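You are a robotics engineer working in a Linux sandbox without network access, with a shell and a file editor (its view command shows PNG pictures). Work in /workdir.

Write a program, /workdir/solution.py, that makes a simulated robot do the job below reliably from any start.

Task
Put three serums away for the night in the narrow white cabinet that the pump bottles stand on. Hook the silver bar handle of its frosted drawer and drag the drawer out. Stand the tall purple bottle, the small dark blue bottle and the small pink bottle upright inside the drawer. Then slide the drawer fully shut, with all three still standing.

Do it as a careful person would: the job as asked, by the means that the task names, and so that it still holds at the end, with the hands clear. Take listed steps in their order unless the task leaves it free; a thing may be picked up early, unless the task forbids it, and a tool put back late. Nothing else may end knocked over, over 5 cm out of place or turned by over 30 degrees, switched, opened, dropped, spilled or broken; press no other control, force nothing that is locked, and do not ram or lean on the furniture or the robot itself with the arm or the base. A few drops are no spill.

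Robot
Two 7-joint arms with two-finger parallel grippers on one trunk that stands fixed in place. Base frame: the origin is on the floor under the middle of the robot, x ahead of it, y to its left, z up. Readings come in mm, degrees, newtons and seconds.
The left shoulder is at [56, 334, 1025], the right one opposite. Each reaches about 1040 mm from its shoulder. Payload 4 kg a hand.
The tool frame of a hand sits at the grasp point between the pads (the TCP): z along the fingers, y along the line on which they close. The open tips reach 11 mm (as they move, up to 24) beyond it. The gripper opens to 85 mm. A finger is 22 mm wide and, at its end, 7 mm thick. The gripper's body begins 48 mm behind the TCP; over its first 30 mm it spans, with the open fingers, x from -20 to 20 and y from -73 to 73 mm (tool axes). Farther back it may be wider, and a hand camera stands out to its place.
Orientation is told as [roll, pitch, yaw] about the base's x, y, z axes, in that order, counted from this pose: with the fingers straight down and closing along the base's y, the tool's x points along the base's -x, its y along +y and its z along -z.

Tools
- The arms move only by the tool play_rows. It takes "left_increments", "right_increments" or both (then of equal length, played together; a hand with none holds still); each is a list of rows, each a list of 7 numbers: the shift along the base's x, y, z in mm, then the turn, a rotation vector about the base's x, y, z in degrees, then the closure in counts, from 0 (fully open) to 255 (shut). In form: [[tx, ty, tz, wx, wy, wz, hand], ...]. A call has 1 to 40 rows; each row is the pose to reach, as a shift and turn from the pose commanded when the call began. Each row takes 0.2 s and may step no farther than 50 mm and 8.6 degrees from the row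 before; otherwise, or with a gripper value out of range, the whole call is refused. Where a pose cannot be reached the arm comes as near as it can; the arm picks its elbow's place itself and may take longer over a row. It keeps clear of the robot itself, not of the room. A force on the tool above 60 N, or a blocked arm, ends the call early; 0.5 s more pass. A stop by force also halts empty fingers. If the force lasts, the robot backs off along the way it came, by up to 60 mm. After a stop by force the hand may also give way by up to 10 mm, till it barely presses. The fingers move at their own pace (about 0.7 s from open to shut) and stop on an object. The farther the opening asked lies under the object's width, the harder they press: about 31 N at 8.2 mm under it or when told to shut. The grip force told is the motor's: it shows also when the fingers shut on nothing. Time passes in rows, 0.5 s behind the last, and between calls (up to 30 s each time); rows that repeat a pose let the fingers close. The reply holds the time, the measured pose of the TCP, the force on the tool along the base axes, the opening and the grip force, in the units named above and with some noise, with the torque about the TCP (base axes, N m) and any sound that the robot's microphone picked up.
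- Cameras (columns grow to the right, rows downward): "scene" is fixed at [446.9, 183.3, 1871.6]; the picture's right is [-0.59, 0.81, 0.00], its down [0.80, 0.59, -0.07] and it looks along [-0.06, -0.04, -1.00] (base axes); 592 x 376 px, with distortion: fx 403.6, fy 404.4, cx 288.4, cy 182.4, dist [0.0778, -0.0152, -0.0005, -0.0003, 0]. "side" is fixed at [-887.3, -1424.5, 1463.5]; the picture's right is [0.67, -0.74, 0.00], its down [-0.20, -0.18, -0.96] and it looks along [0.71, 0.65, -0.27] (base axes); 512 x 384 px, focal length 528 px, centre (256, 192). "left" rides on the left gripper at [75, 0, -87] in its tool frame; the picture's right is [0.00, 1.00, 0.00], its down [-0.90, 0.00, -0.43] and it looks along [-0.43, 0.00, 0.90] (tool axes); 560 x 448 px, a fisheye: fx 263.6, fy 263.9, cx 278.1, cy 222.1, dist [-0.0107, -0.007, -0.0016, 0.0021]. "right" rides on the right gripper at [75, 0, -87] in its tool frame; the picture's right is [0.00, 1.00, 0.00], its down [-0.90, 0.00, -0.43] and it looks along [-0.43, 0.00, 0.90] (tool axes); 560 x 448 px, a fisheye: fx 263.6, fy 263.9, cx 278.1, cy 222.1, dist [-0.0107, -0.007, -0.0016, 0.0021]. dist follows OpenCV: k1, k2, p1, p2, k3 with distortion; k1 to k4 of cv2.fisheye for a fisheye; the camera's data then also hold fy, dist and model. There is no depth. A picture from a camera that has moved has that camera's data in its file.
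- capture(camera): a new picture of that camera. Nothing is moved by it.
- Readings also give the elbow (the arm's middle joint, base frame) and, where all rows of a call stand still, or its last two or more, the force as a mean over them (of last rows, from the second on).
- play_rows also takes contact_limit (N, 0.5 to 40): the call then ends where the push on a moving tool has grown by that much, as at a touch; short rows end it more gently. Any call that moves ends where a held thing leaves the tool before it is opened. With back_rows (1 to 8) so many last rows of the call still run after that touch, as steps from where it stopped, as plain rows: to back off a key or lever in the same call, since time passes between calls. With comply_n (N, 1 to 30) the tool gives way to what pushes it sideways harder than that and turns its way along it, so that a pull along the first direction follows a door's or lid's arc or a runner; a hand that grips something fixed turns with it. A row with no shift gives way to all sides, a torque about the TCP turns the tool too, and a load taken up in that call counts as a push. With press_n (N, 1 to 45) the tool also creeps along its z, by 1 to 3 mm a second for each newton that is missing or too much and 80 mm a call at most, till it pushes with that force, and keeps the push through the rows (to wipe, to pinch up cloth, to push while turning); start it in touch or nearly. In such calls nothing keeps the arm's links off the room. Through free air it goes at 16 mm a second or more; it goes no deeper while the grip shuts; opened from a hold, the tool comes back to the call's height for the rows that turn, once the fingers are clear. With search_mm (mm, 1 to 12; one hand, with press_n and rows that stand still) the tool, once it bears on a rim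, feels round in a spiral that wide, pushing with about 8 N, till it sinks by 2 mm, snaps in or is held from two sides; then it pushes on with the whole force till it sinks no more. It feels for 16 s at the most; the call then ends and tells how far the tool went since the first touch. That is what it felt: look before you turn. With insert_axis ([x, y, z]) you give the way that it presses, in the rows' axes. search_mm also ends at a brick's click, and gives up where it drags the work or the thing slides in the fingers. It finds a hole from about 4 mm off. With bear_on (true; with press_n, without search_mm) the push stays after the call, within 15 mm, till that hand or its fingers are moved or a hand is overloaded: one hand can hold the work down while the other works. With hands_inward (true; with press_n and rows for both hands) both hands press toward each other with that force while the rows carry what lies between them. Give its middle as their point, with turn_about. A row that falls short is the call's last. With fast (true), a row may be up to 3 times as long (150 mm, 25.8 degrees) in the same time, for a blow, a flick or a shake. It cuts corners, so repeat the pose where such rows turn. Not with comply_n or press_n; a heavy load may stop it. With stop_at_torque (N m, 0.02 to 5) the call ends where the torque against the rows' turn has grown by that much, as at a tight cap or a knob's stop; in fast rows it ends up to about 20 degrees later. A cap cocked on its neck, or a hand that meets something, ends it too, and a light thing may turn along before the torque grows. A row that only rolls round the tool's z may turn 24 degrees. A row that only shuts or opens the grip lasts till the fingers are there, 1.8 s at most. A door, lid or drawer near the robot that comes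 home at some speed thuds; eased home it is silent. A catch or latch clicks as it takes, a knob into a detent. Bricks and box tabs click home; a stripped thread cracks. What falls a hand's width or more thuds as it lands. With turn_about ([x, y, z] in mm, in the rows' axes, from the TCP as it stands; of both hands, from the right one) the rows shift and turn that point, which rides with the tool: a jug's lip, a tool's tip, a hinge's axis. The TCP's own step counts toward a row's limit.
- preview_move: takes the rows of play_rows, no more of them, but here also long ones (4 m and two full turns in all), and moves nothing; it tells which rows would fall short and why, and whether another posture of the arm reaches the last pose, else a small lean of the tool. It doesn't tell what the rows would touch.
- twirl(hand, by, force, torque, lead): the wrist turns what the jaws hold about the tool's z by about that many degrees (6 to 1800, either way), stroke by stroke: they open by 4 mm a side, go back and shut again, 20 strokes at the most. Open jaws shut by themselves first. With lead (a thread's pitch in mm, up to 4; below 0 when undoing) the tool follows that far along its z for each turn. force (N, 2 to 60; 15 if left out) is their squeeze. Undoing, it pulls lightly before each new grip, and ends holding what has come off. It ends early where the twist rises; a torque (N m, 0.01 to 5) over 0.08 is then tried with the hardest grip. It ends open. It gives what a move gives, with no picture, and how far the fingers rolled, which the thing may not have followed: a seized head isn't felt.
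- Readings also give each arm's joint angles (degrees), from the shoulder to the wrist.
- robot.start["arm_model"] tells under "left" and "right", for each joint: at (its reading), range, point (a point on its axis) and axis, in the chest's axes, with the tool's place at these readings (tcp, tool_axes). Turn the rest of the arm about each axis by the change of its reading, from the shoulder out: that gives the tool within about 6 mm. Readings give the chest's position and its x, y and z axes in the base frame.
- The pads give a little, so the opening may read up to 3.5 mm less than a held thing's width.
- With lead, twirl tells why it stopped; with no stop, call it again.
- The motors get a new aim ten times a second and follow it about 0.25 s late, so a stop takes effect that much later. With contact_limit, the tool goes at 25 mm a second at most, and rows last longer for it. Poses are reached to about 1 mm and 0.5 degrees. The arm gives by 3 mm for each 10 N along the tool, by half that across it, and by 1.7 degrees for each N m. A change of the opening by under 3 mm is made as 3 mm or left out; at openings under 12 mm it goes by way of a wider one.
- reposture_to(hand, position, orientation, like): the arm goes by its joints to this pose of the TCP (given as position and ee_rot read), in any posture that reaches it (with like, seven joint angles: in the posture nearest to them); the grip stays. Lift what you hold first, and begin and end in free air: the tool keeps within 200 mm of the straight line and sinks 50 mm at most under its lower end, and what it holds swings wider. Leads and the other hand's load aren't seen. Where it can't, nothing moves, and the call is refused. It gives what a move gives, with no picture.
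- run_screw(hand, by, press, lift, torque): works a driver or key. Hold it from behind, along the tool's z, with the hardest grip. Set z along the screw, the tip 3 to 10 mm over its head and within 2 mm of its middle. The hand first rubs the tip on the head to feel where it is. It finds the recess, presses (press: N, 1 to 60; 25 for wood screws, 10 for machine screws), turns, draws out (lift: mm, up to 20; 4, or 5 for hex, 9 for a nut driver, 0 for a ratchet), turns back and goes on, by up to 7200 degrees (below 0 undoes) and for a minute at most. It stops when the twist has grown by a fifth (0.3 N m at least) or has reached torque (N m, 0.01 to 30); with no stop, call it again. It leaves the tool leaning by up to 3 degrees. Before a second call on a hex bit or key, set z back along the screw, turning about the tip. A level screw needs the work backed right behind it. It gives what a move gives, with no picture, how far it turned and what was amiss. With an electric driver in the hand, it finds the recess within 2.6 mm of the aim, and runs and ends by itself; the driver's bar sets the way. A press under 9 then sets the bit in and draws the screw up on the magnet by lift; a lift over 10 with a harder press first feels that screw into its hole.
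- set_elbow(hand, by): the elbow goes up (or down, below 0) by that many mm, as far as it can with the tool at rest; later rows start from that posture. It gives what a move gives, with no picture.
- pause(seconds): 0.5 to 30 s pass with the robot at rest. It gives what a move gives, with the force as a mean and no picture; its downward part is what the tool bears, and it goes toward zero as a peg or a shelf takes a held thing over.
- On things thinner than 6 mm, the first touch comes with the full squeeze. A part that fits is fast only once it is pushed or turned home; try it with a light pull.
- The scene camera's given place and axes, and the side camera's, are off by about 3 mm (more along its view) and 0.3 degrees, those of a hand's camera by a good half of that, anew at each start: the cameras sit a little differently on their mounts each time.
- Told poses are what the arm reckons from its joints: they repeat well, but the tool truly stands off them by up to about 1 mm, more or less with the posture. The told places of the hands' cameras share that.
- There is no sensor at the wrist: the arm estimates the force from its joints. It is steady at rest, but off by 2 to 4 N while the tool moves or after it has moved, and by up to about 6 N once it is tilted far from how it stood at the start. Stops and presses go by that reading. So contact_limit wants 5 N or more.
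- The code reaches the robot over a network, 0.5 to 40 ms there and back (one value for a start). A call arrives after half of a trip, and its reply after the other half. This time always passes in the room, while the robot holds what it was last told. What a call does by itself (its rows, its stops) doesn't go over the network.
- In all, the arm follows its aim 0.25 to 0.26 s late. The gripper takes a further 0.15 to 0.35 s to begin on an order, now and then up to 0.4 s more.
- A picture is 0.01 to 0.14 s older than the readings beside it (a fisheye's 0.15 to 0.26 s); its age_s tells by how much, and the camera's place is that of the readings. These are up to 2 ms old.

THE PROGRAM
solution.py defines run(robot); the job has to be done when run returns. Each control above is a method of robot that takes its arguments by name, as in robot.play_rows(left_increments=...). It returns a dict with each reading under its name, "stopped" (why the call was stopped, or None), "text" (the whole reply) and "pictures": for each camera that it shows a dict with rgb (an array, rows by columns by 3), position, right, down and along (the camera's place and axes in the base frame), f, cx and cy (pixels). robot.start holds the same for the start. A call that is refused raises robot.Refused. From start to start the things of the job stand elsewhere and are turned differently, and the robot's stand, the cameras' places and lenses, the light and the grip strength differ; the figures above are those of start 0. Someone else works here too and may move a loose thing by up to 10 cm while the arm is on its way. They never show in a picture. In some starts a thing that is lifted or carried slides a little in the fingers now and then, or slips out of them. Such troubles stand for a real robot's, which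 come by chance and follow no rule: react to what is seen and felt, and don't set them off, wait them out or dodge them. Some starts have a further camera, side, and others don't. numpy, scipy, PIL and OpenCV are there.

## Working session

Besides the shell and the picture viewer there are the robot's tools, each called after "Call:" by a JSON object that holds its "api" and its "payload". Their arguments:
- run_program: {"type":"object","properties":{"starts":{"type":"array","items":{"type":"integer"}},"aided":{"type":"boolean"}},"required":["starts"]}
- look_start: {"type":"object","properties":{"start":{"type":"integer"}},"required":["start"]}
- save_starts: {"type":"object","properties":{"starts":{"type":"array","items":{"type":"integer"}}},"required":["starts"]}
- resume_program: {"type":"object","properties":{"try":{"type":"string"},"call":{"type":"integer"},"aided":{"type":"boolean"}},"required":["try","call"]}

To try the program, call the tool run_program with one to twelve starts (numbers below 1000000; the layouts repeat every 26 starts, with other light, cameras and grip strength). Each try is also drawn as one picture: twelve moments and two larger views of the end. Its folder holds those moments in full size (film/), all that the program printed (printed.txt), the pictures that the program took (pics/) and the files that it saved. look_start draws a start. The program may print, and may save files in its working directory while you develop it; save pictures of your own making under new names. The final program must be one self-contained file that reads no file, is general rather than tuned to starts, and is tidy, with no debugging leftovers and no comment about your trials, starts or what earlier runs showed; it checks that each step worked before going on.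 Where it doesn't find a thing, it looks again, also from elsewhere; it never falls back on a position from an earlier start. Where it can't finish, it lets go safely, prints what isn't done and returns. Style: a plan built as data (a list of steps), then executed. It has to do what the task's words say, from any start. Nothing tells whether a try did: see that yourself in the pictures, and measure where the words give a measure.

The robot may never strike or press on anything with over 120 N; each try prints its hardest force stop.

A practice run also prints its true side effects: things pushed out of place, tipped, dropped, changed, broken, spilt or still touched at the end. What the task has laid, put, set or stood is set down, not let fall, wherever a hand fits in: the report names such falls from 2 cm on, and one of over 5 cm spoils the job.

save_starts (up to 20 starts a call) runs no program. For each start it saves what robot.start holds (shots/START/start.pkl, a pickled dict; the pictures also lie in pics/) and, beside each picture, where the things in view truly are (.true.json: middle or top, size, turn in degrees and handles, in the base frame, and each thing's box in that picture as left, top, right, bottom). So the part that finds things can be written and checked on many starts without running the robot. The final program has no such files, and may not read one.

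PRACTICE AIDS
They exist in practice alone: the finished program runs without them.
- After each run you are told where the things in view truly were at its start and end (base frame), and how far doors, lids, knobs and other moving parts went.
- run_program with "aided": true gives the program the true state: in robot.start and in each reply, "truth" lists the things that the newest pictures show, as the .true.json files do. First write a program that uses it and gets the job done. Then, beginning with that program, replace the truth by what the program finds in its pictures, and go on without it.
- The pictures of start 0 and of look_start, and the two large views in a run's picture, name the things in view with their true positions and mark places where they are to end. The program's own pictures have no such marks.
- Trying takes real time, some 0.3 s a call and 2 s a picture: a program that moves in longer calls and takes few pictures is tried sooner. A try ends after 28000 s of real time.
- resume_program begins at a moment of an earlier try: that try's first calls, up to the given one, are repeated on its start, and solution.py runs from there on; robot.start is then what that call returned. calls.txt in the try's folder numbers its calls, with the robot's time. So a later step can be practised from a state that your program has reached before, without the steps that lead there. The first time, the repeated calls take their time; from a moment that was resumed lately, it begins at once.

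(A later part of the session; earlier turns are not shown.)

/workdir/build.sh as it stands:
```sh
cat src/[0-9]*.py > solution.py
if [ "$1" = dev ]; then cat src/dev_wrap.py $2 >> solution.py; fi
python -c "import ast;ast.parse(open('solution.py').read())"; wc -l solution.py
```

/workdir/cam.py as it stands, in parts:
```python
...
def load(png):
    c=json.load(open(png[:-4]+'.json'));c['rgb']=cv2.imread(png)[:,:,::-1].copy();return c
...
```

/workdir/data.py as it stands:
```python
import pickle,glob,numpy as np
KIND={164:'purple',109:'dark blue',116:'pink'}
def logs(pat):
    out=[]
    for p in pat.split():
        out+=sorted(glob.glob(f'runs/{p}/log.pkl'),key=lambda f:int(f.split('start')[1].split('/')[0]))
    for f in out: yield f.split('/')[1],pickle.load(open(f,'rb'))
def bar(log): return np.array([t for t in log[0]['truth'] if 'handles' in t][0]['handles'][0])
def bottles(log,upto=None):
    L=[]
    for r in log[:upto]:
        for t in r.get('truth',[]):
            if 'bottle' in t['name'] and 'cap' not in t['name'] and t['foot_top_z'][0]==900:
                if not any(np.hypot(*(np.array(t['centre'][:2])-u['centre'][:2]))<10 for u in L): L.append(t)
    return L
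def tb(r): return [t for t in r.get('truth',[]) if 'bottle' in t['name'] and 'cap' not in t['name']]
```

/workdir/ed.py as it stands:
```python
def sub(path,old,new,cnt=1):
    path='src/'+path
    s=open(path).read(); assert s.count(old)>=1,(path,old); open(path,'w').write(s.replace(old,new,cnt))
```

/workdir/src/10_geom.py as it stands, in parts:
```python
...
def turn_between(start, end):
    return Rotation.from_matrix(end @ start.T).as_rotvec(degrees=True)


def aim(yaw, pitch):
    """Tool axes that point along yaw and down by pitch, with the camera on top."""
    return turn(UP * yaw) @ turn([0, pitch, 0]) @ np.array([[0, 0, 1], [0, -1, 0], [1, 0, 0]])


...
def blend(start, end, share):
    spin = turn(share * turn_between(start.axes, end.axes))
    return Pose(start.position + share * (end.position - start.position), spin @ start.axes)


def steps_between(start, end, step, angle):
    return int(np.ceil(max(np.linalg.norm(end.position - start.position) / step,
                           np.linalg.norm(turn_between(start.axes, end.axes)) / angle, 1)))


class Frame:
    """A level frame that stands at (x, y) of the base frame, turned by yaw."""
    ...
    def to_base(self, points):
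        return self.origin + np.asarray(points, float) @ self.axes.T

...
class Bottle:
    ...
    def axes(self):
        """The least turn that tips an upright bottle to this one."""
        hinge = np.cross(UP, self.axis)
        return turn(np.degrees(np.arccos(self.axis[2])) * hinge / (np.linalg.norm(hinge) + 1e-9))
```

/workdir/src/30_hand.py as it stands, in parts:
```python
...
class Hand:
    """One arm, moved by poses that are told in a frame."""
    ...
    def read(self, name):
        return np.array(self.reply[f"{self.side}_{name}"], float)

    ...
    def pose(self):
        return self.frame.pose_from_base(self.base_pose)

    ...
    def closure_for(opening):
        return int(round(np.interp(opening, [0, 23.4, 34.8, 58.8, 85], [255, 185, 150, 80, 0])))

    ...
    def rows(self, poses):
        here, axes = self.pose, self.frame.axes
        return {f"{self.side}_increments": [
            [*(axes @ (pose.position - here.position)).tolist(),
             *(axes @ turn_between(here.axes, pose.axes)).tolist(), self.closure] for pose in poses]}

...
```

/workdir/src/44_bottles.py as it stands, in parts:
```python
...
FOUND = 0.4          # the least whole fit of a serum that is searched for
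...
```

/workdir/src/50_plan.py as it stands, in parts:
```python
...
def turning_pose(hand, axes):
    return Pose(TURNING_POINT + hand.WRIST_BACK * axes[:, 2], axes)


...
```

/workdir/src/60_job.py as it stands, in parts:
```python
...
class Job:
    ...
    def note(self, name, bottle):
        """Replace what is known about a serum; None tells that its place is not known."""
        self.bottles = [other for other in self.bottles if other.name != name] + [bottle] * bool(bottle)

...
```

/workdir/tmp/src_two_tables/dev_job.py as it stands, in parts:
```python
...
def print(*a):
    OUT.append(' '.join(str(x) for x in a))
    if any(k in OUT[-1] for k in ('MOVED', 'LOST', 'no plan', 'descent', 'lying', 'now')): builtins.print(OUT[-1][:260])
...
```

```bash
cd /workdir && cat src/60_job.py; cat src/dev_wrap.py src/ex_drop.py
```

```text
# ---------------------------------------------------------------- the job

# Rests of the hands, in the base frame, and further turns of them in which to look for the cabinet.
RESTS = {"left": pose_at(580, 380, 1200, -20, 25), "right": pose_at(600, -270, 1200, 25, 25)}
GLANCES = (0, 20, -20)
# Poses from which the top is surveyed: at first by both hands, later by the left one alone.
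FIRST_TOUR = {"left": [pose_at(50, 150, 1190, -65, 35)],
              "right": [pose_at(-90, 70, 1140, -15, 18), pose_at(-100, -130, 1130, 10, 15)]}
LEFT_TOUR = [pose_at(120, 210, 1190, -85, 32), pose_at(20, 170, 1190, -60, 35),
             pose_at(-60, 100, 1140, -38, 25), pose_at(-90, 0, 1130, -20, 25)]
# Poses from which the left hand looks into the drawer, told as if that were shut.
DRAWER_TOUR = [pose_at(165, 130, 880, -104, 25), pose_at(135, 120, 930, -90, 45), pose_at(75, -50, 930, -50, 45)]
# The right hand's way down in front of the drawer, and its axes with one finger behind the bar.
WAY_TO_BAR = [pose_at(-170, -60, 1050, 0, 20), pose_at(-130, 0, 750, 0, 20)]
HOOK_AXES, HOOK_OPENING = aim(0, 50) @ turn([0, 0, 90]), 23.4
SQUEEZE = 8.5        # the jaws are asked this far under a bottle's width


class Job:
    """The steps of the job, and what is known about the cabinet and the bottles."""

    def __init__(self, robot):
        self.robot = robot
        self.left, self.right = Hand(robot, "left"), Hand(robot, "right")
        self.frame, self.views, self.bottles = Frame(), [], []
        self.slide = 0.0         # how far the drawer is out
        self.hooked = None       # the right hand's pose on the bar of the shut drawer
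        self.held = None         # the move whose bottle is in the left hand
        self.stowed = set()      # the serums that were set down in the drawer and stand there

    def space(self, without=None):
        return Space(self.slide, [bottle for bottle in self.bottles if bottle is not without])

    def on_top(self):
        return [bottle for bottle in self.bottles if bottle.stands_on(TOP_Z)]

    def serum(self, name):
        return next((bottle for bottle in self.bottles if bottle.name == name), None)

    def unseen(self):
        return [name for name in SERUMS if not self.serum(name)]

    def note(self, name, bottle):
        """Replace what is known about a serum; None tells that its place is not known."""
        self.bottles = [other for other in self.bottles if other.name != name] + [bottle] * bool(bottle)

    def travel(self, goal):
        """Take the empty left hand to goal, if there is a clear way."""
        way = way_to(self.left, self.space(), goal)
        if way:
            self.left.go(*way)
        return bool(way)

    def rest_left(self):
        """Take the empty left hand to its rest, in a posture that has room for every move."""
        rest = self.frame.pose_from_base(RESTS["left"])
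        if not self.travel(rest):
            self.left.go(raised(self.left.pose, rest.position[2]))
        self.left.go(Swing(*rest))

    # ------------------------------------------------------------ looking round

    def find_cabinet(self):
        hands = (self.left, self.right)
        for hand in hands:
            x, y, _ = hand.pose.position
            hand.closure = 0
            hand.go(Pose(np.array([x, np.copysign(max(abs(y), 250), y), 1250]), hand.pose.axes))
        for glance in GLANCES:
            for hand in hands:
                hand.go(Swing(RESTS[hand.side].position, turn(UP * glance) @ RESTS[hand.side].axes))
            self.views = [hand.look() for hand in hands]
            views = self.views + [View(self.robot.capture(camera="scene")["pictures"]["scene"])]
            frame, agreeing = max((fit_cabinet(views, frame) for frame in locate_top(views)), key=lambda fit: fit[1])
            if agreeing > 150:
                self.frame = self.left.frame = self.right.frame = frame
                return
        raise Trouble("the cabinet is not in sight")

    def find_bottles(self):
        for hand in (self.left, self.right):
            for pose in FIRST_TOUR[hand.side]:
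                hand.go(pose)
                self.views.append(hand.look())
        frame, agreeing = fit_cabinet(self.views, self.frame)
        if agreeing < 200:
            raise Trouble("what was taken for the cabinet does not have its outline")
        self.frame = self.left.frame = self.right.frame = frame
        self.update_top(self.views)
        self.right.go(WAY_TO_BAR[0])
        if self.unseen():
            self.look_on_top(self.views)
        self.rest_left()
        if len(self.unseen()) > 1:
            raise Trouble(f"not in sight: {', '.join(self.unseen())}")

    def tour(self, poses):
        """Pictures from those poses that the left hand can get to."""
        self.left.grip(85)
        views = [self.left.look() for pose in poses if self.travel(pose)]
        return views if len(views) > 1 else views + [self.left.look()]

    def update_top(self, views):
        """Forget the bottles that have left their places on the top, and add those that are new there."""
        sights = [Sight(view, self.frame) for view in views]

        def find(bottle):
            showing = [sight for sight in sights if sight.shows(bottle, self.on_top())]
            return find_near(bottle, showing) if showing else (bottle.foot, THERE)

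        self.bottles = [bottle for bottle in self.bottles
                        if bottle.in_drawer or bottle.stands_on(TOP_Z) and find(bottle)[1] >= THERE]
        self.bottles += survey(sights, self.on_top())
        for name in self.unseen():
            name_serum(name, sights, self.on_top())
        for bottle in self.on_top():
            foot, fit = find(bottle)
            if fit >= THERE:
                bottle.foot = foot
        for name in self.unseen():
            found, fit = locate(name, sights, [(*CABINET[:2], TOP_Z)], self.bottles)
            self.note(name, found if fit > FOUND else None)

    def look_on_top(self, views=()):
        self.rest_left()
        self.update_top([*views, *self.tour([self.left.pose] + LEFT_TOUR)])

    def look_in_drawer(self, lost=()):
        """See whether the serums in the drawer still stand, and whether lost ones have fallen in."""
        out = np.array([-self.slide, 0, 0])
        floor = grid_of(np.arange(62, 225, 6), np.arange(-112, 113, 6), [FLOOR_Z]) + out
        sights = [Sight(view, self.frame, floor) for view in self.tour([shifted(pose, out) for pose in DRAWER_TOUR])]
        surfaces = [(np.add(xs, out[0]), (-125, 125), z) for xs, z in (((50, 260), FLOOR_Z), ((220, 340), CARTONS_Z))]
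        for name in [bottle.name for bottle in self.bottles if bottle.in_drawer] + list(lost):
            known = self.serum(name)
            found, fit = locate(name, sights, surfaces, self.bottles)
            if name in self.stowed:
                if 1.3 * whole_fit(known.at(known.foot + NEARBY), sights).max() > max(fit, FOUND):
                    continue
                if fit < FOUND or not found.stands_on(FLOOR_Z):
                    self.stowed.remove(name)
            if fit > FOUND or known and known.in_drawer:
                self.note(name, found if fit > FOUND else None)

    # ------------------------------------------------------------ the drawer

    def hook_bar(self):
        hand = self.right
        for _ in range(3):
            hand.go(WAY_TO_BAR[1])
            frame, _ = fit_cabinet(self.views + [hand.look()], self.frame)
            bar = Pose(self.frame.from_base(frame.to_base(UP * BAR_Z)), HOOK_AXES)
            far, near, goal = (shifted(bar, -back * HOOK_AXES[:, 2]) for back in (130, 60, 10))
            hand.closure = hand.closure_for(HOOK_OPENING)
            hand.go(far, near)
            hand.move(goal, 25, contact_limit=8)
            if np.linalg.norm(hand.pose.position - goal.position) < 8:
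                hand.grip(0)
                if self.bar_is_held():
                    self.hooked = hand.pose
                    return
                hand.grip(HOOK_OPENING)
            hand.go(near, far, speed=80)
            self.views = self.views[2:]
        raise Trouble("the fingers did not get round the bar")

    def bar_is_held(self):
        return abs(self.right.opening - BAR_WIDTH) < 3

    def drag_to(self, slide, speed, **options):
        """Slide the drawer by its bar, and note how far out it then is."""
        self.right.move(shifted(self.right.pose, [self.slide - slide, 0, 0]), speed, **options)
        self.slide = self.hooked.position[0] - self.right.pose.position[0]
        if not self.bar_is_held():
            raise Trouble("the bar has left the fingers")

    def open_drawer(self):
        for _ in range(3):
            self.drag_to(TRAVEL - 10, 90, comply_n=8)
            if self.slide > TRAVEL - 20:
                return
        raise Trouble(f"the drawer came out by only {self.slide:.0f} mm")

    def shut_drawer(self):
        self.drag_to(12, 60, comply_n=8)
        for push in (15, 28, 40):
            self.drag_to(-8, 12, contact_limit=push)
            if self.slide < 1.5:
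                return
        raise Trouble(f"the drawer stays open by {self.slide:.0f} mm")

    def unhook_bar(self):
        hand, self.hooked = self.right, None
        hand.grip(HOOK_OPENING)
        hand.go(shifted(hand.pose, -70 * HOOK_AXES[:, 2]), speed=60)

    # ------------------------------------------------------------ the bottles

    def stow_serum(self):
        """Stand one more serum in the drawer; whatever goes amiss leads to a new look and a new try."""
        wanted = len(self.stowed) + 1
        for _ in range(8):
            move = self.choose() or self.search()
            come_to = self.come_to_standing if move.bottle.stands_on(TOP_Z) else self.come_to_fallen
            move = come_to(move)
            if move and self.take(move) and self.carry(move):
                self.look_in_drawer()
            self.rest_left()
            if len(self.stowed) == wanted:
                return
        raise Trouble("no further serum came to stand in the drawer")

    def choose(self):
        """A fallen serum, or the first that can be moved with room to spare, or else the one with most room."""
        slots = [Place(4 * abs(index - len(self.stowed)) + 0.1 * np.linalg.norm(step),
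                       step + (x - self.slide, y, FLOOR_Z), range(-122, -57, 8))
                 for index, (x, y) in enumerate(SLOTS) for step in grid_of([0, -10, 10], [0, -10, 10], [0])]
        ledge = [Place(25, foot, range(-70, 1, 10)) for foot in grid_of([45], np.arange(-120, 141, 20), [TOP_Z])]
        waiting = [self.serum(name) for name in SERUMS if self.serum(name) and name not in self.stowed]
        best = None
        for bottle in sorted(waiting, key=lambda bottle: bottle.stands_on(TOP_Z)):
            standing = bottle.stands_on(TOP_Z)
            plan, places = (plan_move, slots) if standing else (plan_rescue, slots + ledge)
            move = plan(self.left, self.space(bottle), bottle, places)
            if move and (move.gap >= 8 or not standing):
                return move
            if move and (best is None or move.gap > best.gap):
                best = move
        return best

    def search(self):
        """Look everywhere anew for a serum that can be moved."""
        self.look_on_top()
        self.look_in_drawer(self.unseen())
        self.rest_left()
        move = self.choose()
        if not move:
            left_over = [f"the {name} bottle is {'out of the fingers reach' if self.serum(name) else 'not in sight'}"
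                         for name in SERUMS if name not in self.stowed]
            raise Trouble(", ".join(left_over))
        return move

    def come_to_standing(self, move):
        """Bring the open fingers round a bottle on the top, led by the camera; give the move as it then is."""
        hand, bottle = self.left, move.bottle
        hand.closure = hand.closure_for(bottle.build.opening)
        if not self.travel(move.look):
            raise Trouble(f"there is no clear way to the {bottle.name} bottle")
        for _ in range(2):
            before = bottle.foot
            if not self.sight_neighbours(bottle):
                return self.look_on_top()
            step = bottle.foot - before
            move = move._replace(hover=shifted(move.hover, step), grasp=shifted(move.grasp, step),
                                 carry=[shifted(pose, step) for pose in move.carry[:-1]] + move.carry[-1:])
            hand.go(move.hover)
        if self.space(bottle).gap_along(hand_points(bottle.build.opening), [move.hover, move.grasp]) < 1.5:
            return None
        if hand.move(move.grasp, 25, contact_limit=7):
            foot, fit = find_near(bottle, [Sight(hand.look(), self.frame)])
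            if fit > 0.8 * THERE and np.linalg.norm(foot - bottle.foot) < 7:
                return move
        hand.go(move.hover, speed=60)
        return self.look_on_top()

    def sight_neighbours(self, target):
        """Correct the places of the target and of the bottles near it; tell whether all are still there."""
        sight = Sight(self.left.look(), self.frame)
        for bottle in self.on_top():
            near = np.linalg.norm(bottle.foot - target.foot) < 130
            if bottle is target or near and sight.shows(bottle, self.on_top()):
                foot, fit = find_near(bottle, [sight])
                if fit < THERE:
                    return False
                if fit > 1.25 * THERE:
                    bottle.foot = foot
        return True

    def come_to_fallen(self, move):
        """Bring the open fingers round a fallen bottle; give the move if they got there."""
        hand = self.left
        hand.closure = hand.closure_for(move.bottle.build.opening)
        if not self.travel(turning_pose(hand, aim(-80, 45))):
            raise Trouble("the left hand has no room to turn")
        hand.go(move.look)
        if not hand.can_follow([move.hover, move.grasp]):
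            raise Trouble(f"the arm cannot get to the fallen {move.bottle.name} bottle")
        hand.go(move.hover)
        hand.move(move.grasp, 25, contact_limit=7)
        if np.linalg.norm(hand.pose.position - move.grasp.position) < 6:
            return move._replace(grasp=hand.pose)
        return self.recover(move, [move.hover])

    def holds(self, move):
        return abs(self.left.opening - 2 * move.bottle.build.radius + 1) < 3.5

    def take(self, move):
        """Grip and lift the bottle; if it then hangs too low over the top, stand it back."""
        hand, bottle = self.left, move.bottle
        hand.grip(2 * bottle.build.radius - SQUEEZE)
        self.held = move
        if not (self.holds(move) and hand.move(move.carry[0], 80) and self.holds(move)):
            return self.recover(move, [move.hover])
        if bottle.stands_on(TOP_Z):
            sag = Sight(hand.look(), self.frame).sag(carried(move, hand.pose))
            if not self.holds(move):
                return self.recover(move, [move.hover])
            if sag > 12:
                self.set_down(move.grasp)
                hand.go(shifted(move.hover, sag * UP), speed=80)
                return False
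        return True

    def carry(self, move):
        """Take the lifted bottle over to its place and stand it there."""
        hand, bottle = self.left, move.bottle
        for pose in (*move.carry[1:], shifted(move.place, 80 * UP)):
            if not (hand.move(pose, 110) and self.holds(move)):
                return self.recover(move, [shifted(hand.pose, 40 * UP)])
        if not self.set_down(move.place):
            return self.recover(move, [])
        hand.go(raised(shifted(hand.pose, 40 * UP), bottle.foot[2] + bottle.build.height + 60), speed=80)
        hand.go(raised(hand.pose, TOP_Z - 20))
        if bottle.in_drawer:
            self.stowed.add(bottle.name)
        return True

    def set_down(self, pose):
        """Lower the held bottle toward pose till it bears, and let it go; tell whether it was held till then."""
        hand, move, height = self.left, self.held, np.inf
        for _ in range(6):
            if hand.move(shifted(pose, -12 * UP), 20, contact_limit=6) or not self.holds(move):
                break
            level = hand.pose.position[2] - pose.position[2]
            if level < 4 or height - level < 2:
                break
            height = level
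        kept = self.holds(move)
        move.bottle.foot, move.bottle.axis = carried(move, pose).foot, UP
        hand.grip(move.bottle.build.opening)
        self.held = None
        return kept

    def recover(self, move, way_back):
        """After a miss or a slip, draw the hand back and see where the bottle is now."""
        hand, name = self.left, move.bottle.name
        if self.held and self.holds(move):
            raise Trouble(f"the left hand was {hand.reply['stopped']}")
        self.held = None
        hand.grip(move.bottle.build.opening)
        hand.go(*way_back, speed=60)
        hand.go(raised(hand.pose, TOP_Z + 30), speed=80)
        self.rest_left()
        self.look_in_drawer([] if move.bottle.in_drawer else [name])
        if not (self.serum(name) and self.serum(name).in_drawer):
            self.look_on_top()

    def let_go(self):
        """After trouble: set a held bottle down at the nearer end of its move, and free the bar."""
        hand, move = self.left, self.held
        if move and self.holds(move):
            pose = min(move.grasp, move.place, key=lambda end: np.linalg.norm((end.position - hand.pose.position)[:2]))
            hand.go(raised(pose, hand.pose.position[2]), speed=60)
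            self.set_down(pose)
            hand.go(shifted(hand.pose, 130 * UP), speed=80)
        if self.hooked:
            self.unhook_bar()


PLAN = [
    ("find the cabinet", Job.find_cabinet),
    ("find the bottles on it", Job.find_bottles),
    ("hook the drawer's bar", Job.hook_bar),
    ("drag the drawer out", Job.open_drawer),
    ("stand the first serum in the drawer", Job.stow_serum),
    ("stand the second serum in the drawer", Job.stow_serum),
    ("stand the third serum in the drawer", Job.stow_serum),
    ("slide the drawer shut", Job.shut_drawer),
    ("take the hand off the bar", Job.unhook_bar),
]


def run(robot):
    job = Job(robot)
    for index, (_, step) in enumerate(PLAN):
        try:
            step(job)
        except (Trouble, robot.Refused) as trouble:
            print(f"Stopped: {trouble}. Not done: {'; '.join(words for words, _ in PLAN[index:])}.")
            try:
                job.let_go()
            except (Trouble, robot.Refused) as second:
                print(f"The hands could not be drawn back: {second}.")
            return
    print("The three serums stand in the drawer, and it is shut.")


# ================= development wrapper (not part of the final program)
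import pickle, time, traceback
np.set_printoptions(precision=1, suppress=True, linewidth=200)
LOG, OUT, CTX = [], [], ['']
def note(*a):
    OUT.append(' '.join(str(x) for x in a))
def trace(cls, name, show=None, loud=False):
    f = getattr(cls, name)
    def g(self, *a, **k):
        t = time.process_time(); CTX.append(name + ''.join(' ' + str(getattr(x, 'bottle', x).name) for x in a if isinstance(x, (Bottle, Move))))
        try: r = f(self, *a, **k)
        finally: c = CTX.pop()
        m = show(self, a, r) if show else ''
        if m is not None:
            note(c, m, '[%.1fs]' % (time.process_time() - t))
            if loud: print(OUT[-1][:200])
        return r
    setattr(cls, name, g)
_look = Hand.look
def look(self):
    v = _look(self)
    LOG.append(dict(LAST[0], tag=[c for c in CTX if c != 'tour'][-1], base=tuple(self.base_pose), opening=self.opening, q=self.read('joint angles'), frame=self.frame.place, mount=self.mount_error))
    return v
Hand.look = look
LAST = [None]
class Proxy:
    def __init__(self, r): self.r = r
    def __getattr__(self, n):
        f = getattr(self.r, n)
        if n == 'capture':
            def g(**k):
                LAST[0] = f(**k); return LAST[0]
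            return g
        if n in ('play_rows', 'reposture_to'):
            def g(**k):
                r = f(**k)
                if r['stopped']: note('   stop', CTX[-1], r['stopped'][:110])
                if 'sound' in r['text'].lower(): note('   sound', CTX[-1], [l for l in r['text'].split('\n') if 'sound' in l.lower()][0][:150])
                return r
            return g
        return f
def mv(j, a, m):
    if m is None: return 'NONE'
    z = m.grasp.axes[:, 2]; b = m.bottle
    return f"{b.name} {b.foot} {b.axis if b.axis[2] < 1 else ''} gap {m.gap:.0f} yaw {np.degrees(np.arctan2(z[1], z[0])):.0f} pitch {-np.degrees(np.arcsin(z[2])):.0f} away {m.carry[1].position - m.grasp.position} place {m.place.position + [j.slide, 0, 0]} p{-np.degrees(np.arcsin(m.place.axes[2, 2])):.0f}"
q = lambda j: j.left.read('joint angles').round().astype(int).tolist()
trace(Job, 'choose', mv)
trace(Job, 'come_to_standing', lambda j, a, r: f"{bool(r)} q{q(j)}")
trace(Job, 'come_to_fallen', lambda j, a, r: f"{bool(r)} q{q(j)}", True)
trace(Job, 'take', lambda j, a, r: f"{r} w{j.left.opening}")
trace(Job, 'carry', lambda j, a, r: f"{r} q{q(j)}")
trace(Job, 'set_down', lambda j, a, r: f"{j.left.pose.position - a[0].position}")
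trace(Job, 'tour', lambda j, a, r: f"{len(r)} of {len(a[0])}" if len(r) != len(a[0]) else None)
trace(Job, 'look_in_drawer', lambda j, a, r: f"{sorted(j.stowed)}")
trace(Job, 'sight_neighbours', lambda j, a, r: None if r else r)
trace(Job, 'look_on_top', None, True)
trace(Job, 'recover', None, True)
trace(Job, 'update_top', lambda j, a, r: f"{len(a[0])} views {len(j.bottles)} bottles unseen {j.unseen()} frame {j.frame.place}")
trace(Job, 'drag_to', lambda j, a, r: f"{j.slide:.1f} w{j.right.opening}")
trace(Sight, 'sag', lambda j, a, r: r)
_find_near, _locate, _whole = find_near, locate, whole_fit
def find_near(b, s):
    r = _find_near(b, s)
    if (b.name and b.name in CTX[-1]) or (r[1] < THERE and (b.foot[0] < 220 or CTX[-1] != 'update_top')): note('   near', b.name or b.foot, r[0] - b.foot, '%.2f' % r[1])
    return r
def locate(n, s, *a):
    CTX.append('locate'); r = _locate(n, s, *a); CTX.pop()
    note('   locate', n, r[0].foot, 'tilt %.0f F %.2f' % (np.degrees(np.arccos(r[0].axis[2])), r[1])); return r
def whole_fit(b, s):
    r = _whole(b, s)
    if CTX[-1] != 'locate': note('   known', b.name, '%.2f' % r.max())
    return r
_run = run
def run(robot):
    LOG.append(dict(robot.start, tag='start'))
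    try: _run(Proxy(robot))
    except Exception: note(traceback.format_exc()); print(traceback.format_exc()[-600:])
    finally:
        pickle.dump(LOG, open('log.pkl', 'wb')); open('out.txt', 'w').write('\n'.join(OUT) + '\n')

# ---- one emulated slip per run
_carry = Job.carry
def carry(self, move):
    hand = self.left
    if not hasattr(self, 'rng'):
        self.rng = np.random.default_rng(int(abs(self.robot.start['left_position'][0]) * 1000 + abs(self.robot.start['pictures']['scene']['position'][0]) * 77)); self.k = self.rng.integers(3); self.n = 0
    self.n += 1
    if self.n != self.k + 1: return _carry(self, move)
    way = [*move.carry, shifted(move.place, 60 * UP)]
    poses = []
    for a, b in zip(way, way[1:]):
        n = steps_between(a, b, 22, 5.5); poses += [blend(a, b, (i + 1) / n) for i in range(n)]
    i = int(self.rng.random() ** DROP_POWER * (len(poses) - 1))
    poses = poses[:i + 3][-40:]
    rows = hand.rows(poses); hand.closure = hand.closure_for(2 * move.bottle.build.radius + 6)
    for row in rows['left_increments'][max(len(poses) - 3, 0):]: row[6] = hand.closure
    hand.reply = self.robot.play_rows(**rows)
    print('drop', move.bottle.name, (carried(move, hand.pose).foot + [self.slide, 0, 0]).round()); note('DROP')
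    self.held = None
    return self.recover(move, [shifted(hand.pose, 40 * UP)])
Job.carry = carry
DROP_POWER = 1
```

```bash
cd /workdir && cat ed.py && python - <<'E'
from ed import sub
sub('src/60_job.py', """            self.note(name, found if fit > FOUND else None)

    def look_on_top""", """            self.note(name, found if fit > 1.35 * FOUND else None)

    def look_on_top""")
E
sh build.sh dev src/ex_drop.py
```

```text
def sub(path,old,new,cnt=1):
    path='src/'+path
    s=open(path).read(); assert s.count(old)>=1,(path,old); open(path,'w').write(s.replace(old,new,cnt))
1342 solution.pyTraceback (most recent call last):
  File "<stdin>", line 2, in <module>
  File "/workdir/ed.py", line 3, in sub
    s=open(path).read(); assert s.count(old)>=1,(path,old); open(path,'w').write(s.replace(old,new,cnt))
      ~~~~^^^^^^
FileNotFoundError: [Errno 2] No such file or directory: 'src/src/60_job.py'
```

Call:
{"api": "run_program", "payload": {"starts": [0,1], "aided": true}}

```text
start 0: the program ran to its end; ended at 284 s after 121 calls; force stops 0; side effects: serum tipped; picture: runs/020_start0/film.png
truly, at the start (base frame, mm): serum cabinet drawer middle [829.0, 172.0, 647.0], slid to 0.0 (shut 0.0, open 330.0); serum bottle middle [661.0, 151.0, 982.0], turned 42.0 degrees; serum bottle middle [706.0, 114.0, 955.0], turned -135.0 degrees; serum bottle middle [868.0, -8.0, 958.0], turned -64.0 degrees
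truly, at the end (base frame, mm): serum cabinet drawer middle [602.0, -55.0, 647.0], slid to 321.5 (shut 0.0, open 330.0); serum bottle middle [611.0, -128.0, 622.0], turned -69.0 degrees; serum cabinet drawer inside top [633.0, -25.0, 603.0], turned -45.0 degrees; serum bottle middle [706.0, 114.0, 955.0], turned -135.0 degrees; serum bottle middle [868.0, -8.0, 958.0], turned -64.0 degrees; calm serum box middle [667.0, -32.0, 693.0], turned -43.0 degrees; hydra serum box middle [624.0, 10.0, 693.0], turned -47.0 degrees; daily toner box middle [724.0, -67.0, 693.0], turned -34.0 degrees; serum bottle cap middle [675.0, -103.0, 622.0], turned -69.0 degrees; firming serum box middle [582.0, 51.0, 693.0], turned -42.0 degrees; calm serum box middle [726.0, 27.0, 693.0], turned -48.0 degrees; daily toner box middle [769.0, -14.0, 693.0], turned -47.0 degrees; hydra serum box middle [684.0, 69.0, 693.0], turned -47.0 degrees; firming serum box middle [643.0, 113.0, 693.0], turned -45.0 degrees; serum bottle cap middle [706.0, 114.0, 1000.0], turned -135.0 degrees; backrest release lever middle [707.0, -526.0, 608.0], turned to -0.0 degrees (shut 0.0, open 25.0)
truly, parts that move: serum cabinet drawer slides from 0 (shut) to 330 (open) mm: 0 at the start, 0 to 321.5 on the way, 321.5 at the end; backrest release lever turns from 0 (shut) to 25 (open) degrees: -0 at the start, -0 to -0 on the way, -0 at the end
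drop purple [102. -84. 812.]
recover purple  [1.7s]
come_to_fallen purple True q[42, 75, 2, 51, -2, 46, -60] [0.1s]
recover purple  [1.4s]
come_to_fallen purple True q[43, 74, 2, 56, -4, 40, -62] [0.1s]
solution.py:1161: UserWarning: Gimbal lock detected. Setting third angle to zero since it is not possible to uniquely determine all angles.
  if not (hand.move(pose, 110) and self.holds(move)):
Stopped: it found no way there; nothing moved. Not done: stand the first serum in the drawer; stand the second serum in the drawer; stand the third serum in the drawer; slide the drawer shut; take the hand off the bar.

start 1: the program ran to its end; ended at 406 s after 214 calls; force stops 0; side effects: none; picture: runs/020_start1/film.png
truly, at the start (base frame, mm): serum cabinet drawer middle [829.0, 172.0, 647.0], slid to 0.0 (shut 0.0, open 330.0); serum bottle middle [672.0, 165.0, 982.0], turned 176.0 degrees; serum bottle middle [793.0, 129.0, 955.0], turned -135.0 degrees; serum bottle middle [789.0, 69.0, 958.0], turned 48.0 degrees; serum bottle cap middle [672.0, 165.0, 1051.0], turned 176.0 degrees
truly, at the end (base frame, mm): serum cabinet drawer middle [601.0, -56.0, 647.0], slid to 322.8 (shut 0.0, open 330.0); serum bottle middle [591.0, -180.0, 685.0], turned 133.0 degrees; serum cabinet drawer inside top [632.0, -26.0, 603.0], turned -45.0 degrees; serum bottle middle [558.0, -149.0, 658.0], turned -78.0 degrees; serum bottle middle [618.0, -112.0, 661.0], turned 12.0 degrees; serum bottle cap middle [591.0, -180.0, 754.0], turned 134.0 degrees; serum bottle cap middle [558.0, -149.0, 703.0], turned -78.0 degrees; calm serum box middle [667.0, -33.0, 693.0], turned -43.0 degrees; hydra serum box middle [623.0, 9.0, 693.0], turned -47.0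 degrees; daily toner box middle [708.0, -77.0, 693.0], turned -46.0 degrees; firming serum box middle [581.0, 50.0, 693.0], turned -42.0 degrees; calm serum box middle [726.0, 26.0, 693.0], turned -48.0 degrees; hydra serum box middle [683.0, 68.0, 693.0], turned -47.0 degrees; daily toner box middle [768.0, -15.0, 693.0], turned -47.0 degrees; firming serum box middle [642.0, 112.0, 693.0], turned -45.0 degrees; backrest release lever middle [707.0, -526.0, 608.0], turned to -0.0 degrees (shut 0.0, open 25.0)
truly, parts that move: serum cabinet drawer slides from 0 (shut) to 330 (open) mm: 0 at the start, 0 to 322.8 on the way, 322.8 at the end; backrest release lever turns from 0 (shut) to 25 (open) degrees: -0 at the start, -0 to -0 on the way, -0 at the end
drop dark blue [400. -12. 960.]
look_on_top  [5.8s]
recover dark blue  [9.8s]
come_to_fallen dark blue True q[-137, -65, -130, 32, -19, 78, 101] [0.1s]
Stopped: it found no way there; nothing moved. Not done: stand the third serum in the drawer; slide the drawer shut; take the hand off the bar.
```

```bash
cd /workdir && cat runs/020_start0/out.txt && echo ------- && cat runs/020_start1/out.txt && tail -5 runs/020_start0/calls.txt | cut -c1-600 && tail -5 runs/020_start1/calls.txt | cut -c1-600
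```

```text
update_top 5 views 15 bottles unseen [] frame [687.7  31.5  45. ] [2.3s]
drag_to 320.8 w11.5 [0.0s]
choose purple [ 66.  104.3 900. ]  gap 18 yaw -70 pitch 35 away [-17.3  46.9  60. ] place [103.4 -80.3 717.3] p35 [0.7s]
   near purple [ 0.2 -1.4  0. ] 1.39
   near purple [-1.5 -1.   0. ] 1.18
   near purple [-0.4  1.7  0. ] 0.85
come_to_standing purple True q[11, 22, 0, 114, 48, -15, -39] [0.5s]
sag purple -0.5 [0.1s]
take purple True w35.7 [0.2s]
DROP
   locate purple [-233.6  -31.3  621.5] tilt 86 F 0.71
look_in_drawer [] [1.4s]
recover purple  [1.7s]
choose purple [-233.6  -31.3  621.5] [ 0.9 -0.4  0.1] gap 10 yaw -86 pitch 82 away [  0.   0. 220.] place [ 355.1 -111.   943.8] p-0 [2.2s]
come_to_fallen purple True q[42, 75, 2, 51, -2, 46, -60] [0.1s]
   stop take purple stopped in row 7 (left hand): the held thing left the tool; the commanded pose is now the measured one
   locate purple [-242.5  -28.3  621.5] tilt 86 F 0.71
look_in_drawer [] [1.3s]
recover purple  [1.4s]
take purple None w85.3 [1.5s]
choose purple [-242.5  -28.3  621.5] [ 0.9 -0.4  0.1] gap 3 yaw -91 pitch 80 away [  0.   0. 220.] place [ 355.1 -111.   943.8] p-0 [3.6s]
come_to_fallen purple True q[43, 74, 2, 56, -4, 40, -62] [0.1s]
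take purple True w35.7 [0.0s]
   stop set_down stopped in row 20 (left hand): the force on the tool changed by as much as was asked; the commanded pose now l
set_down [ 0.1 -0.2 -0.2] [0.1s]
-------
update_top 5 views 15 bottles unseen [] frame [687.6  30.1  44.6] [2.2s]
drag_to 320.3 w11.5 [0.0s]
choose purple [ 83.9 104.4 900. ]  gap 18 yaw -60 pitch 35 away [ 0.  0. 60.] place [103.4 -80.3 717.3] p35 [0.7s]
   near purple [ 0.1 -1.4  0. ] 1.57
   near purple [0.2 0.5 0. ] 1.38
   near purple [-1.5  1.4  0. ] 0.97
come_to_standing purple True q[-18, 29, -45, 112, 123, 21, -112] [0.5s]
sag purple -0.5 [0.1s]
take purple True w35.5 [0.2s]
   stop set_down stopped in row 23 (left hand): the force on the tool changed by as much as was asked; the commanded pose now l
set_down [-0.2 -0.2  3.1] [0.0s]
carry purple True q[30, 48, -9, 95, 52, -21, -29] [0.1s]
   locate purple [-218.1  -88.8  603. ] tilt 0 F 0.79
   known purple 0.72
look_in_drawer ['purple'] [1.6s]
choose pink [101.  -44.8 900. ]  gap 8 yaw -33 pitch 35 away [-42.1  27.   60. ] place [168.6 -50.3 674.5] p35 [2.4s]
   near pink [-1.8 -1.   0. ] 1.95
   near pink [0.7 0.2 0. ] 1.26
   near pink [-1.2  0.4  0. ] 1.21
come_to_standing pink True q[20, 49, -26, 74, 89, 51, -101] [0.4s]
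sag pink -0.5 [0.1s]
take pink True w29.4 [0.2s]
   stop set_down stopped in row 24 (left hand): the force on the tool changed by as much as was asked; the commanded pose now l
set_down [ 0.1 -0.   0.4] [0.0s]
carry pink True q[18, 52, -40, 103, 134, 42, -124] [0.1s]
   locate pink [-150.6  -56.8  603. ] tilt 0 F 1.15
   known pink 1.04
   locate purple [-218.4  -87.6  603. ] tilt 0 F 0.79
   known purple 0.72
look_in_drawer ['pink', 'purple'] [2.7s]
choose dark blue [143.7  -6.2 900. ]  gap 16 yaw -60 pitch 35 away [ 0.  0. 60.] place [106.  -17.5 674.5] p35 [1.8s]
   near dark blue [ 0.5 -1.2  0. ] 1.58
   near dark blue [0.  0.2 0. ] 1.26
   near dark blue [-0.4  1.2  0. ] 1.03
come_to_standing dark blue True q[-6, 45, -37, 90, 112, 20, -96] [0.4s]
sag dark blue 17.5 [0.0s]
   stop set_down stopped in row 11 (left hand): the force on the tool changed by as much as was asked; the commanded pose now l
   stop set_down stopped in row 3 (left hand): the force on the tool changed by as much as was asked; the commanded pose now li
set_down [-0.5 -0.2 17.9] [0.0s]
take dark blue False w45.4 [0.2s]
choose dark blue [144.2  -7.1 900. ]  gap 16 yaw -60 pitch 35 away [ 0.  0. 60.] place [106.  -17.5 674.5] p35 [1.6s]
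   near dark blue [-1.4 -1.5  0. ] 1.56
   near dark blue [0.3 0.8 0. ] 1.34
   near dark blue [-1.1  1.   0. ] 1.00
come_to_standing dark blue True q[-4, 43, -32, 90, 114, 17, -99] [0.4s]
sag dark blue -2.0 [0.0s]
take dark blue True w29.4 [0.1s]
DROP
   locate pink [-149.9  -57.8  603. ] tilt 0 F 1.15
   known pink 1.05
   locate purple [-217.6  -89.1  603. ] tilt 0 F 0.78
   known purple 0.70
   locate dark blue [-274.9 -142.3  611.8] tilt 36 F 0.16
look_in_drawer ['pink', 'purple'] [3.9s]
   near dark blue [-3.3 -2.1  0. ] 0.11
   locate dark blue [137.7  -6.3 915. ] tilt 87 F 0.94
update_top 5 views 16 bottles unseen [] frame [687.6  30.1  44.6] [5.4s]
look_on_top  [5.8s]
recover dark blue  [9.8s]
choose dark blue [137.7  -6.3 915. ] [-1.  -0.2  0.1] gap 10 yaw -4 pitch 62 away [-20.8  50.9 117.8] place [107.3 -20.3 697. ] p30 [5.5s]
come_to_fallen dark blue True q[-137, -65, -130, 32, -19, 78, 101] [0.1s]
take dark blue True w29.4 [0.0s]
   stop set_down stopped in row 11 (left hand): the force on the tool changed by as much as was asked; the commanded pose now l
set_down [-0.4  0.1  3.6] [0.1s]
116 275.9 s play_rows
117 277.4 s play_rows
118 280.3 s play_rows
119 281.6 s play_rows
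120 283.9 s play_rows
209 397.6 s play_rows
210 399.1 s play_rows
211 402.0 s play_rows
212 403.5 s play_rows
213 405.9 s play_rows
```

View /workdir/runs/020_start0/film.png

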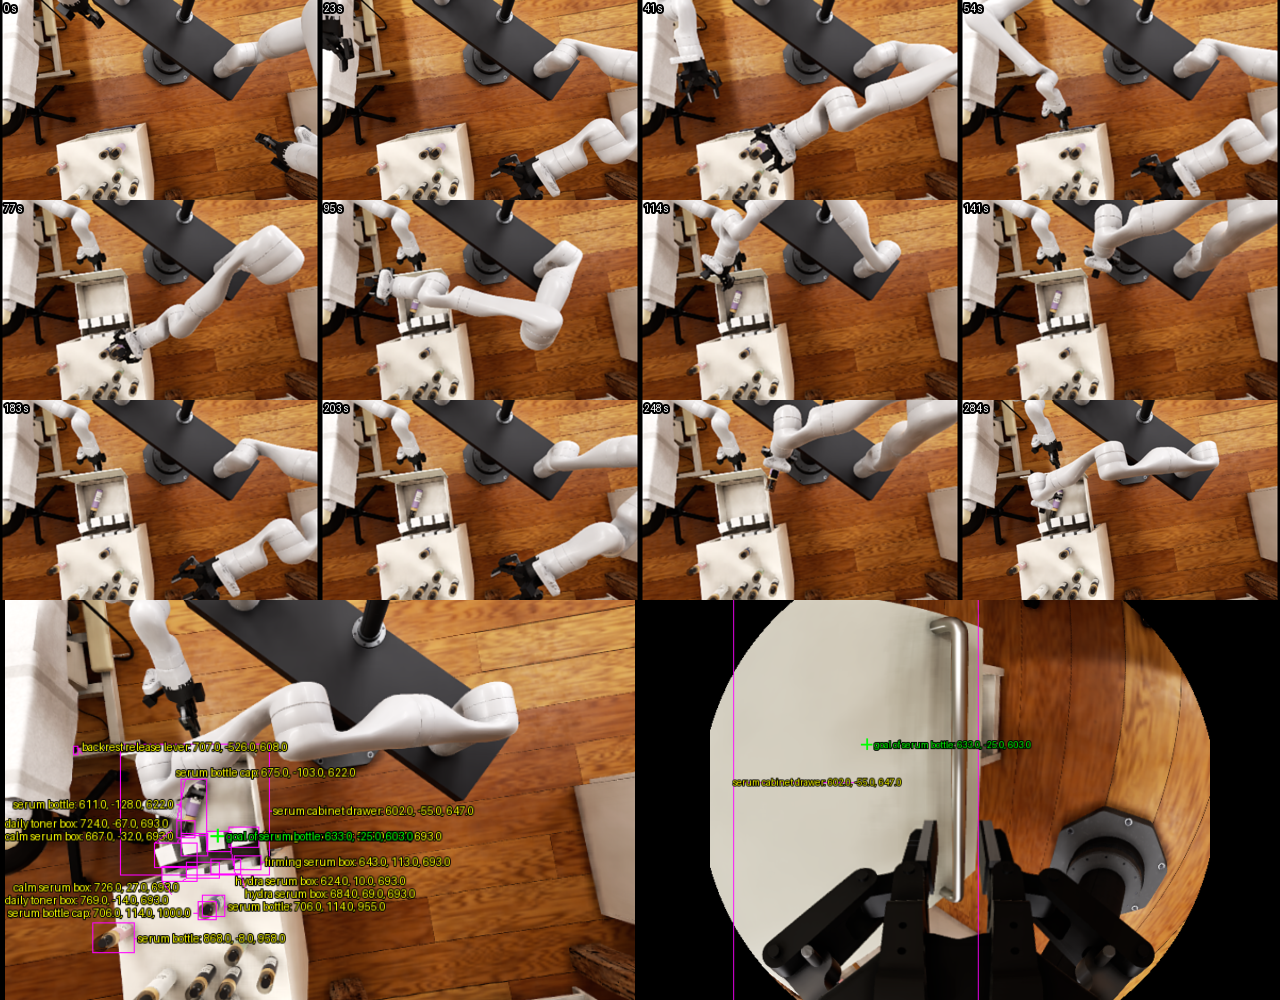

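```bash
cd /workdir && tail -22 runs/020_start0/calls.txt | cut -c1-200 && tail -22 runs/020_start1/calls.txt | cut -c1-200; ls runs/020_start0; cat src/dev_job.py | head -40
```

```text
99 197.5 s preview_move
100 203.4 s play_rows
101 212.5 s reposture_to
102 216.1 s preview_move
103 220.6 s play_rows
104 224.1 s reposture_to
105 224.1 s preview_move
106 227.2 s play_rows
107 235.7 s play_rows
108 237.2 s play_rows
109 239.4 s play_rows
110 241.3 s play_rows
111 244.0 s play_rows
112 248.3 s play_rows
113 254.4 s play_rows
114 262.9 s play_rows
115 271.4 s play_rows
116 275.9 s play_rows
117 277.4 s play_rows
118 280.3 s play_rows
119 281.6 s play_rows
120 283.9 s play_rows
192 314.4 s capture
193 319.8 s preview_move
194 325.3 s play_rows
195 333.7 s reposture_to
196 339.2 s preview_move
197 343.7 s play_rows
198 351.7 s reposture_to
199 351.7 s preview_move
200 354.6 s play_rows
201 360.5 s play_rows
202 362.1 s play_rows
203 364.0 s play_rows
204 365.9 s play_rows
205 369.8 s play_rows
206 377.7 s play_rows
207 386.3 s play_rows
208 394.8 s play_rows
209 397.6 s play_rows
210 399.1 s play_rows
211 402.0 s play_rows
212 403.5 s play_rows
213 405.9 s play_rows
calls.txt
film
film.png
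log.pkl
out.txt
pics
printed.txt
solution.py


import pickle
np.set_printoptions(precision=1, suppress=True, linewidth=200)
KIND = {164: "purple", 109: "dark blue", 116: "pink"}
import builtins
OUT = []
def print(*a):
    OUT.append(' '.join(str(x) for x in a))
    if any(k in OUT[-1] for k in ('MOVED', 'LOST', 'no plan', 'descent', 'lying', 'now')): builtins.print(OUT[-1][:260])
def run(robot):
    log = [dict(robot.start, tag='start')]
    try:
        job(robot, log)
    finally:
        pickle.dump(log, open('log.pkl', 'wb')); open('out.txt', 'w').write('\n'.join(OUT) + '\n')

def job(robot, log):
    L, R = Hand(robot, 'left'), Hand(robot, 'right')
    bar = [t for t in robot.start['truth'] if 'handles' in t][0]['handles'][0]
    frame = Frame(bar[0], bar[1], 45)
    known, others = {}, []
    def digest(r, tag):
        for t in r['truth']:
            if 'bottle' in t['name'] and 'cap' not in t['name']:
                p = frame.from_base(t['centre']); n = KIND.get(int(t['size'][2]))
                foot = np.r_[p[:2], t['foot_top_z'][0]]
                if n:
                    if n in known and (np.linalg.norm(known[n].foot - foot) > 3 or t['tilt'] > 1) and not held[0] == n and not tag.startswith('shut'):
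                        print('  MOVED', tag, n, known[n].foot, '->', foot, t['tilt'])
                    known[n] = Bottle(n, SERUMS[n], foot); known[n].t = t
                elif all(np.linalg.norm(o.foot - foot) > 12 for o in others):
                    others.append(Bottle(None, Build(t['size'][0] / 2, 0, 0, t['size'][2] + (11 if t['size'][0] > 33 else 7)), foot))
    held = [None]
    def cap(c, tag):
        r = robot.capture(camera=c); r['tag'] = tag; H = L if c != 'right' else R
        r['pose'] = tuple(H.pose); r['opening'] = H.opening; r['q'] = H.read('joint angles'); log.append(r); digest(r, tag); return r
    digest(robot.start, 'start')
    for H, p, y in ((L, [580, 380, 1200], -20), (R, [600, -270, 1200], 25)):
        q = H.pose.position
```

```bash
cd /workdir && cat > src/ex_probe.py <<'E'

def run(robot):
    h = Hand(robot if 'arm_model' in robot.start else type('R', (), dict(start=dict(robot.start, arm_model={'left': {'point': [[0,0,0],[56,334,0]]}}), __getattr__=lambda s, n: getattr(robot, n)))(), 'left')
    h.frame = Frame(687.7, 31.5, 45)
    h.closure = h.closure_for(37 - 8.5)
    print(h.pose.position, h.pose.axes.round(2).tolist(), h.read('joint angles'))
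    start = h.pose
    for yaw, pitch in ((-35, 0), (-90, 0), (-90, 30), (-60, 15)):
        goal = turning_pose(h, aim(yaw, pitch))
        n = steps_between(start, goal, 50, 20)
        r = robot.preview_move(**h.rows([blend(start, goal, (k + 1) / n) for k in range(n)]))
        print(yaw, pitch, np.linalg.norm(turn_between(start.axes, goal.axes)), r['text'][:700])
    goal = turning_pose(h, aim(-35, 0.5))
    spin = Rotation.from_matrix(h.frame.axes @ goal.axes @ h.FINGERS_DOWN)
    for kw in (dict(like=h.EASY_POSTURE), {}):
        try:
            r = robot.reposture_to(hand='left', position=h.frame.to_base(goal.position).tolist(), orientation=spin.as_euler('xyz', degrees=True).tolist(), **kw)
            print('ok', kw, r['left_joint angles']); break
        except robot.Refused as e: print('refused', kw, e)
E
sh build.sh dev src/ex_probe.py
```

```text
1338 solution.py
```

Call:
{"api": "resume_program", "payload": {"try": "020_start0", "call": 112, "aided": true}}

```text
start 0: the program ran to its end; ended at 254 s after 6 calls; force stops 0; side effects: serum is still touched; serum cabinet drawer is still touched; picture: runs/021_start0/film.png
truly, at the start (base frame, mm): serum cabinet drawer middle [829.0, 172.0, 647.0], slid to 0.0 (shut 0.0, open 330.0); serum bottle middle [661.0, 151.0, 982.0], turned 42.0 degrees; serum bottle middle [706.0, 114.0, 955.0], turned -135.0 degrees; serum bottle middle [868.0, -8.0, 958.0], turned -64.0 degrees
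truly, at the end (base frame, mm): serum cabinet drawer middle [602.0, -55.0, 647.0], slid to 321.5 (shut 0.0, open 330.0); serum bottle middle [609.0, 96.0, 1364.0], turned -101.0 degrees; serum cabinet drawer inside top [633.0, -25.0, 603.0], turned -45.0 degrees; serum bottle middle [706.0, 114.0, 955.0], turned -135.0 degrees; serum bottle middle [868.0, -8.0, 958.0], turned -64.0 degrees; serum bottle cap middle [615.0, 97.0, 1433.0], turned -101.0 degrees; hydra serum box middle [624.0, 10.0, 693.0], turned -47.0 degrees; calm serum box middle [667.0, -32.0, 693.0], turned -43.0 degrees; firming serum box middle [582.0, 51.0, 693.0], turned -42.0 degrees; daily toner box middle [724.0, -67.0, 693.0], turned -34.0 degrees; serum bottle cap middle [706.0, 114.0, 1000.0], turned -135.0 degrees; calm serum box middle [727.0, 27.0, 693.0], turned -48.0 degrees; firming serum box middle [643.0, 113.0, 693.0], turned -45.0 degrees; serum bottle cap middle [742.0, 288.0, 1016.0], turned -53.0 degrees; backrest release lever middle [707.0, -526.0, 608.0], turned to -0.0 degrees (shut 0.0, open 25.0); serum bottle middle [745.0, 209.0, 959.0], turned -55.0 degrees
truly, parts that move: serum cabinet drawer slides from 0 (shut) to 330 (open) mm: 0 at the start, 0 to 321.5 on the way, 321.5 at the end; backrest release lever turns from 0 (shut) to 25 (open) degrees: -0 at the start, -0 to -0 on the way, -0 at the end
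[-280.4  236.5 1025.4] [[0.92, -0.39, -0.01], [-0.39, -0.91, -0.17], [0.06, 0.16, -0.99]] [ 53.8  10.1   2.3 100.1   0.3  60.2 -73.6]
-35 0 86.64740023645456 every row is in reach
-90 0 101.0253329588549 every row is in reach
-90 30 82.13732889692866 every row is in reach
-60 15 77.08471798841353 every row is in reach
refused {'like': [-40, 35, -55, 110, -20, -40, -20]} it found no way there; nothing moved
ok {} [68.6, 9.9, 19.5, 100.5, 97.6, 59.9, -112.7]
```

```bash
cd /workdir && python - <<'E'
import pickle
L=pickle.load(open('runs/020_start0/log.pkl','rb'))
m=L[0]['arm_model']['left']
for k,v in m.items(): print(k,v)
E
cat off.py | head -60
```

```text
at [-42.21, 4.86, 1.78, 91.3, -0.17, 83.86, -135.91]
range [[-175.0, 175.0], [-126.0, 126.0], [-175.0, 175.0], [2.0, 145.0], [-175.0, 175.0], [-117.0, 117.0], [-175.0, 175.0]]
point [[60.0, 330.0, -128.4], [56.4, 334.0, 0.0], [65.3, 350.7, 209.6], [82.9, 358.1, 419.2], [236.4, 497.4, 396.9], [312.3, 570.5, 385.5], [312.4, 570.3, 218.1]]
axis [[0.0, 0.0, -1.0], [-0.6719, 0.7407, 0.0], [0.0628, 0.0569, 0.9964], [-0.6945, 0.7195, 0.0026], [0.7152, 0.6907, -0.1072], [-0.6947, 0.7193, -0.0003], [0.0, -0.0004, -1.0]]
slides [False, False, False, False, False, False, False]
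tcp [312.4, 570.2, 76.0]
tool_axes [[-1.0, 0.0015, 0.0], [0.0015, 1.0, -0.0004], [0.0, -0.0004, -1.0]]
import os,time,pickle,glob
exec(''.join(open(f'src/{f}').read() for f in sorted(os.listdir('src')) if f[0].isdigit() and f<'60'))
import data
from data import bar,bottles,tb,KIND,logs; from mont import mont
np.set_printoptions(precision=2, suppress=True, linewidth=200)
def mk(r,cam=None):
    cam=cam or list(r['pictures'])[0];v=View(r['pictures'][cam])
    if cam in('left','right'):
        b=Pose(*r['base']);v.position+=b.axes@r['mount'];v.mask_hand(b,r['opening'])
    return v
def tagged(log,*tags): return [r for r in log if r['tag'].split(' ')[0] in tags or r['tag'] in tags]
def slide_of(r): return [t for t in r['truth'] if 'handles' in t][0]['now']
def stowed(rs,f):
    out={}
    for r in rs:
        for t in tb(r):
            if t['foot_top_z'][0]<700: out[KIND[round(t['size'][2])]]=f.from_base(np.r_[t['centre'][:2],603])
    return out
def groups(log,tag):
    out=[];prev=None
    for r in log:
        if r['tag']==tag:
            if prev!=tag: out.append([])
            out[-1].append(r)
        prev=r['tag']
    return out
```

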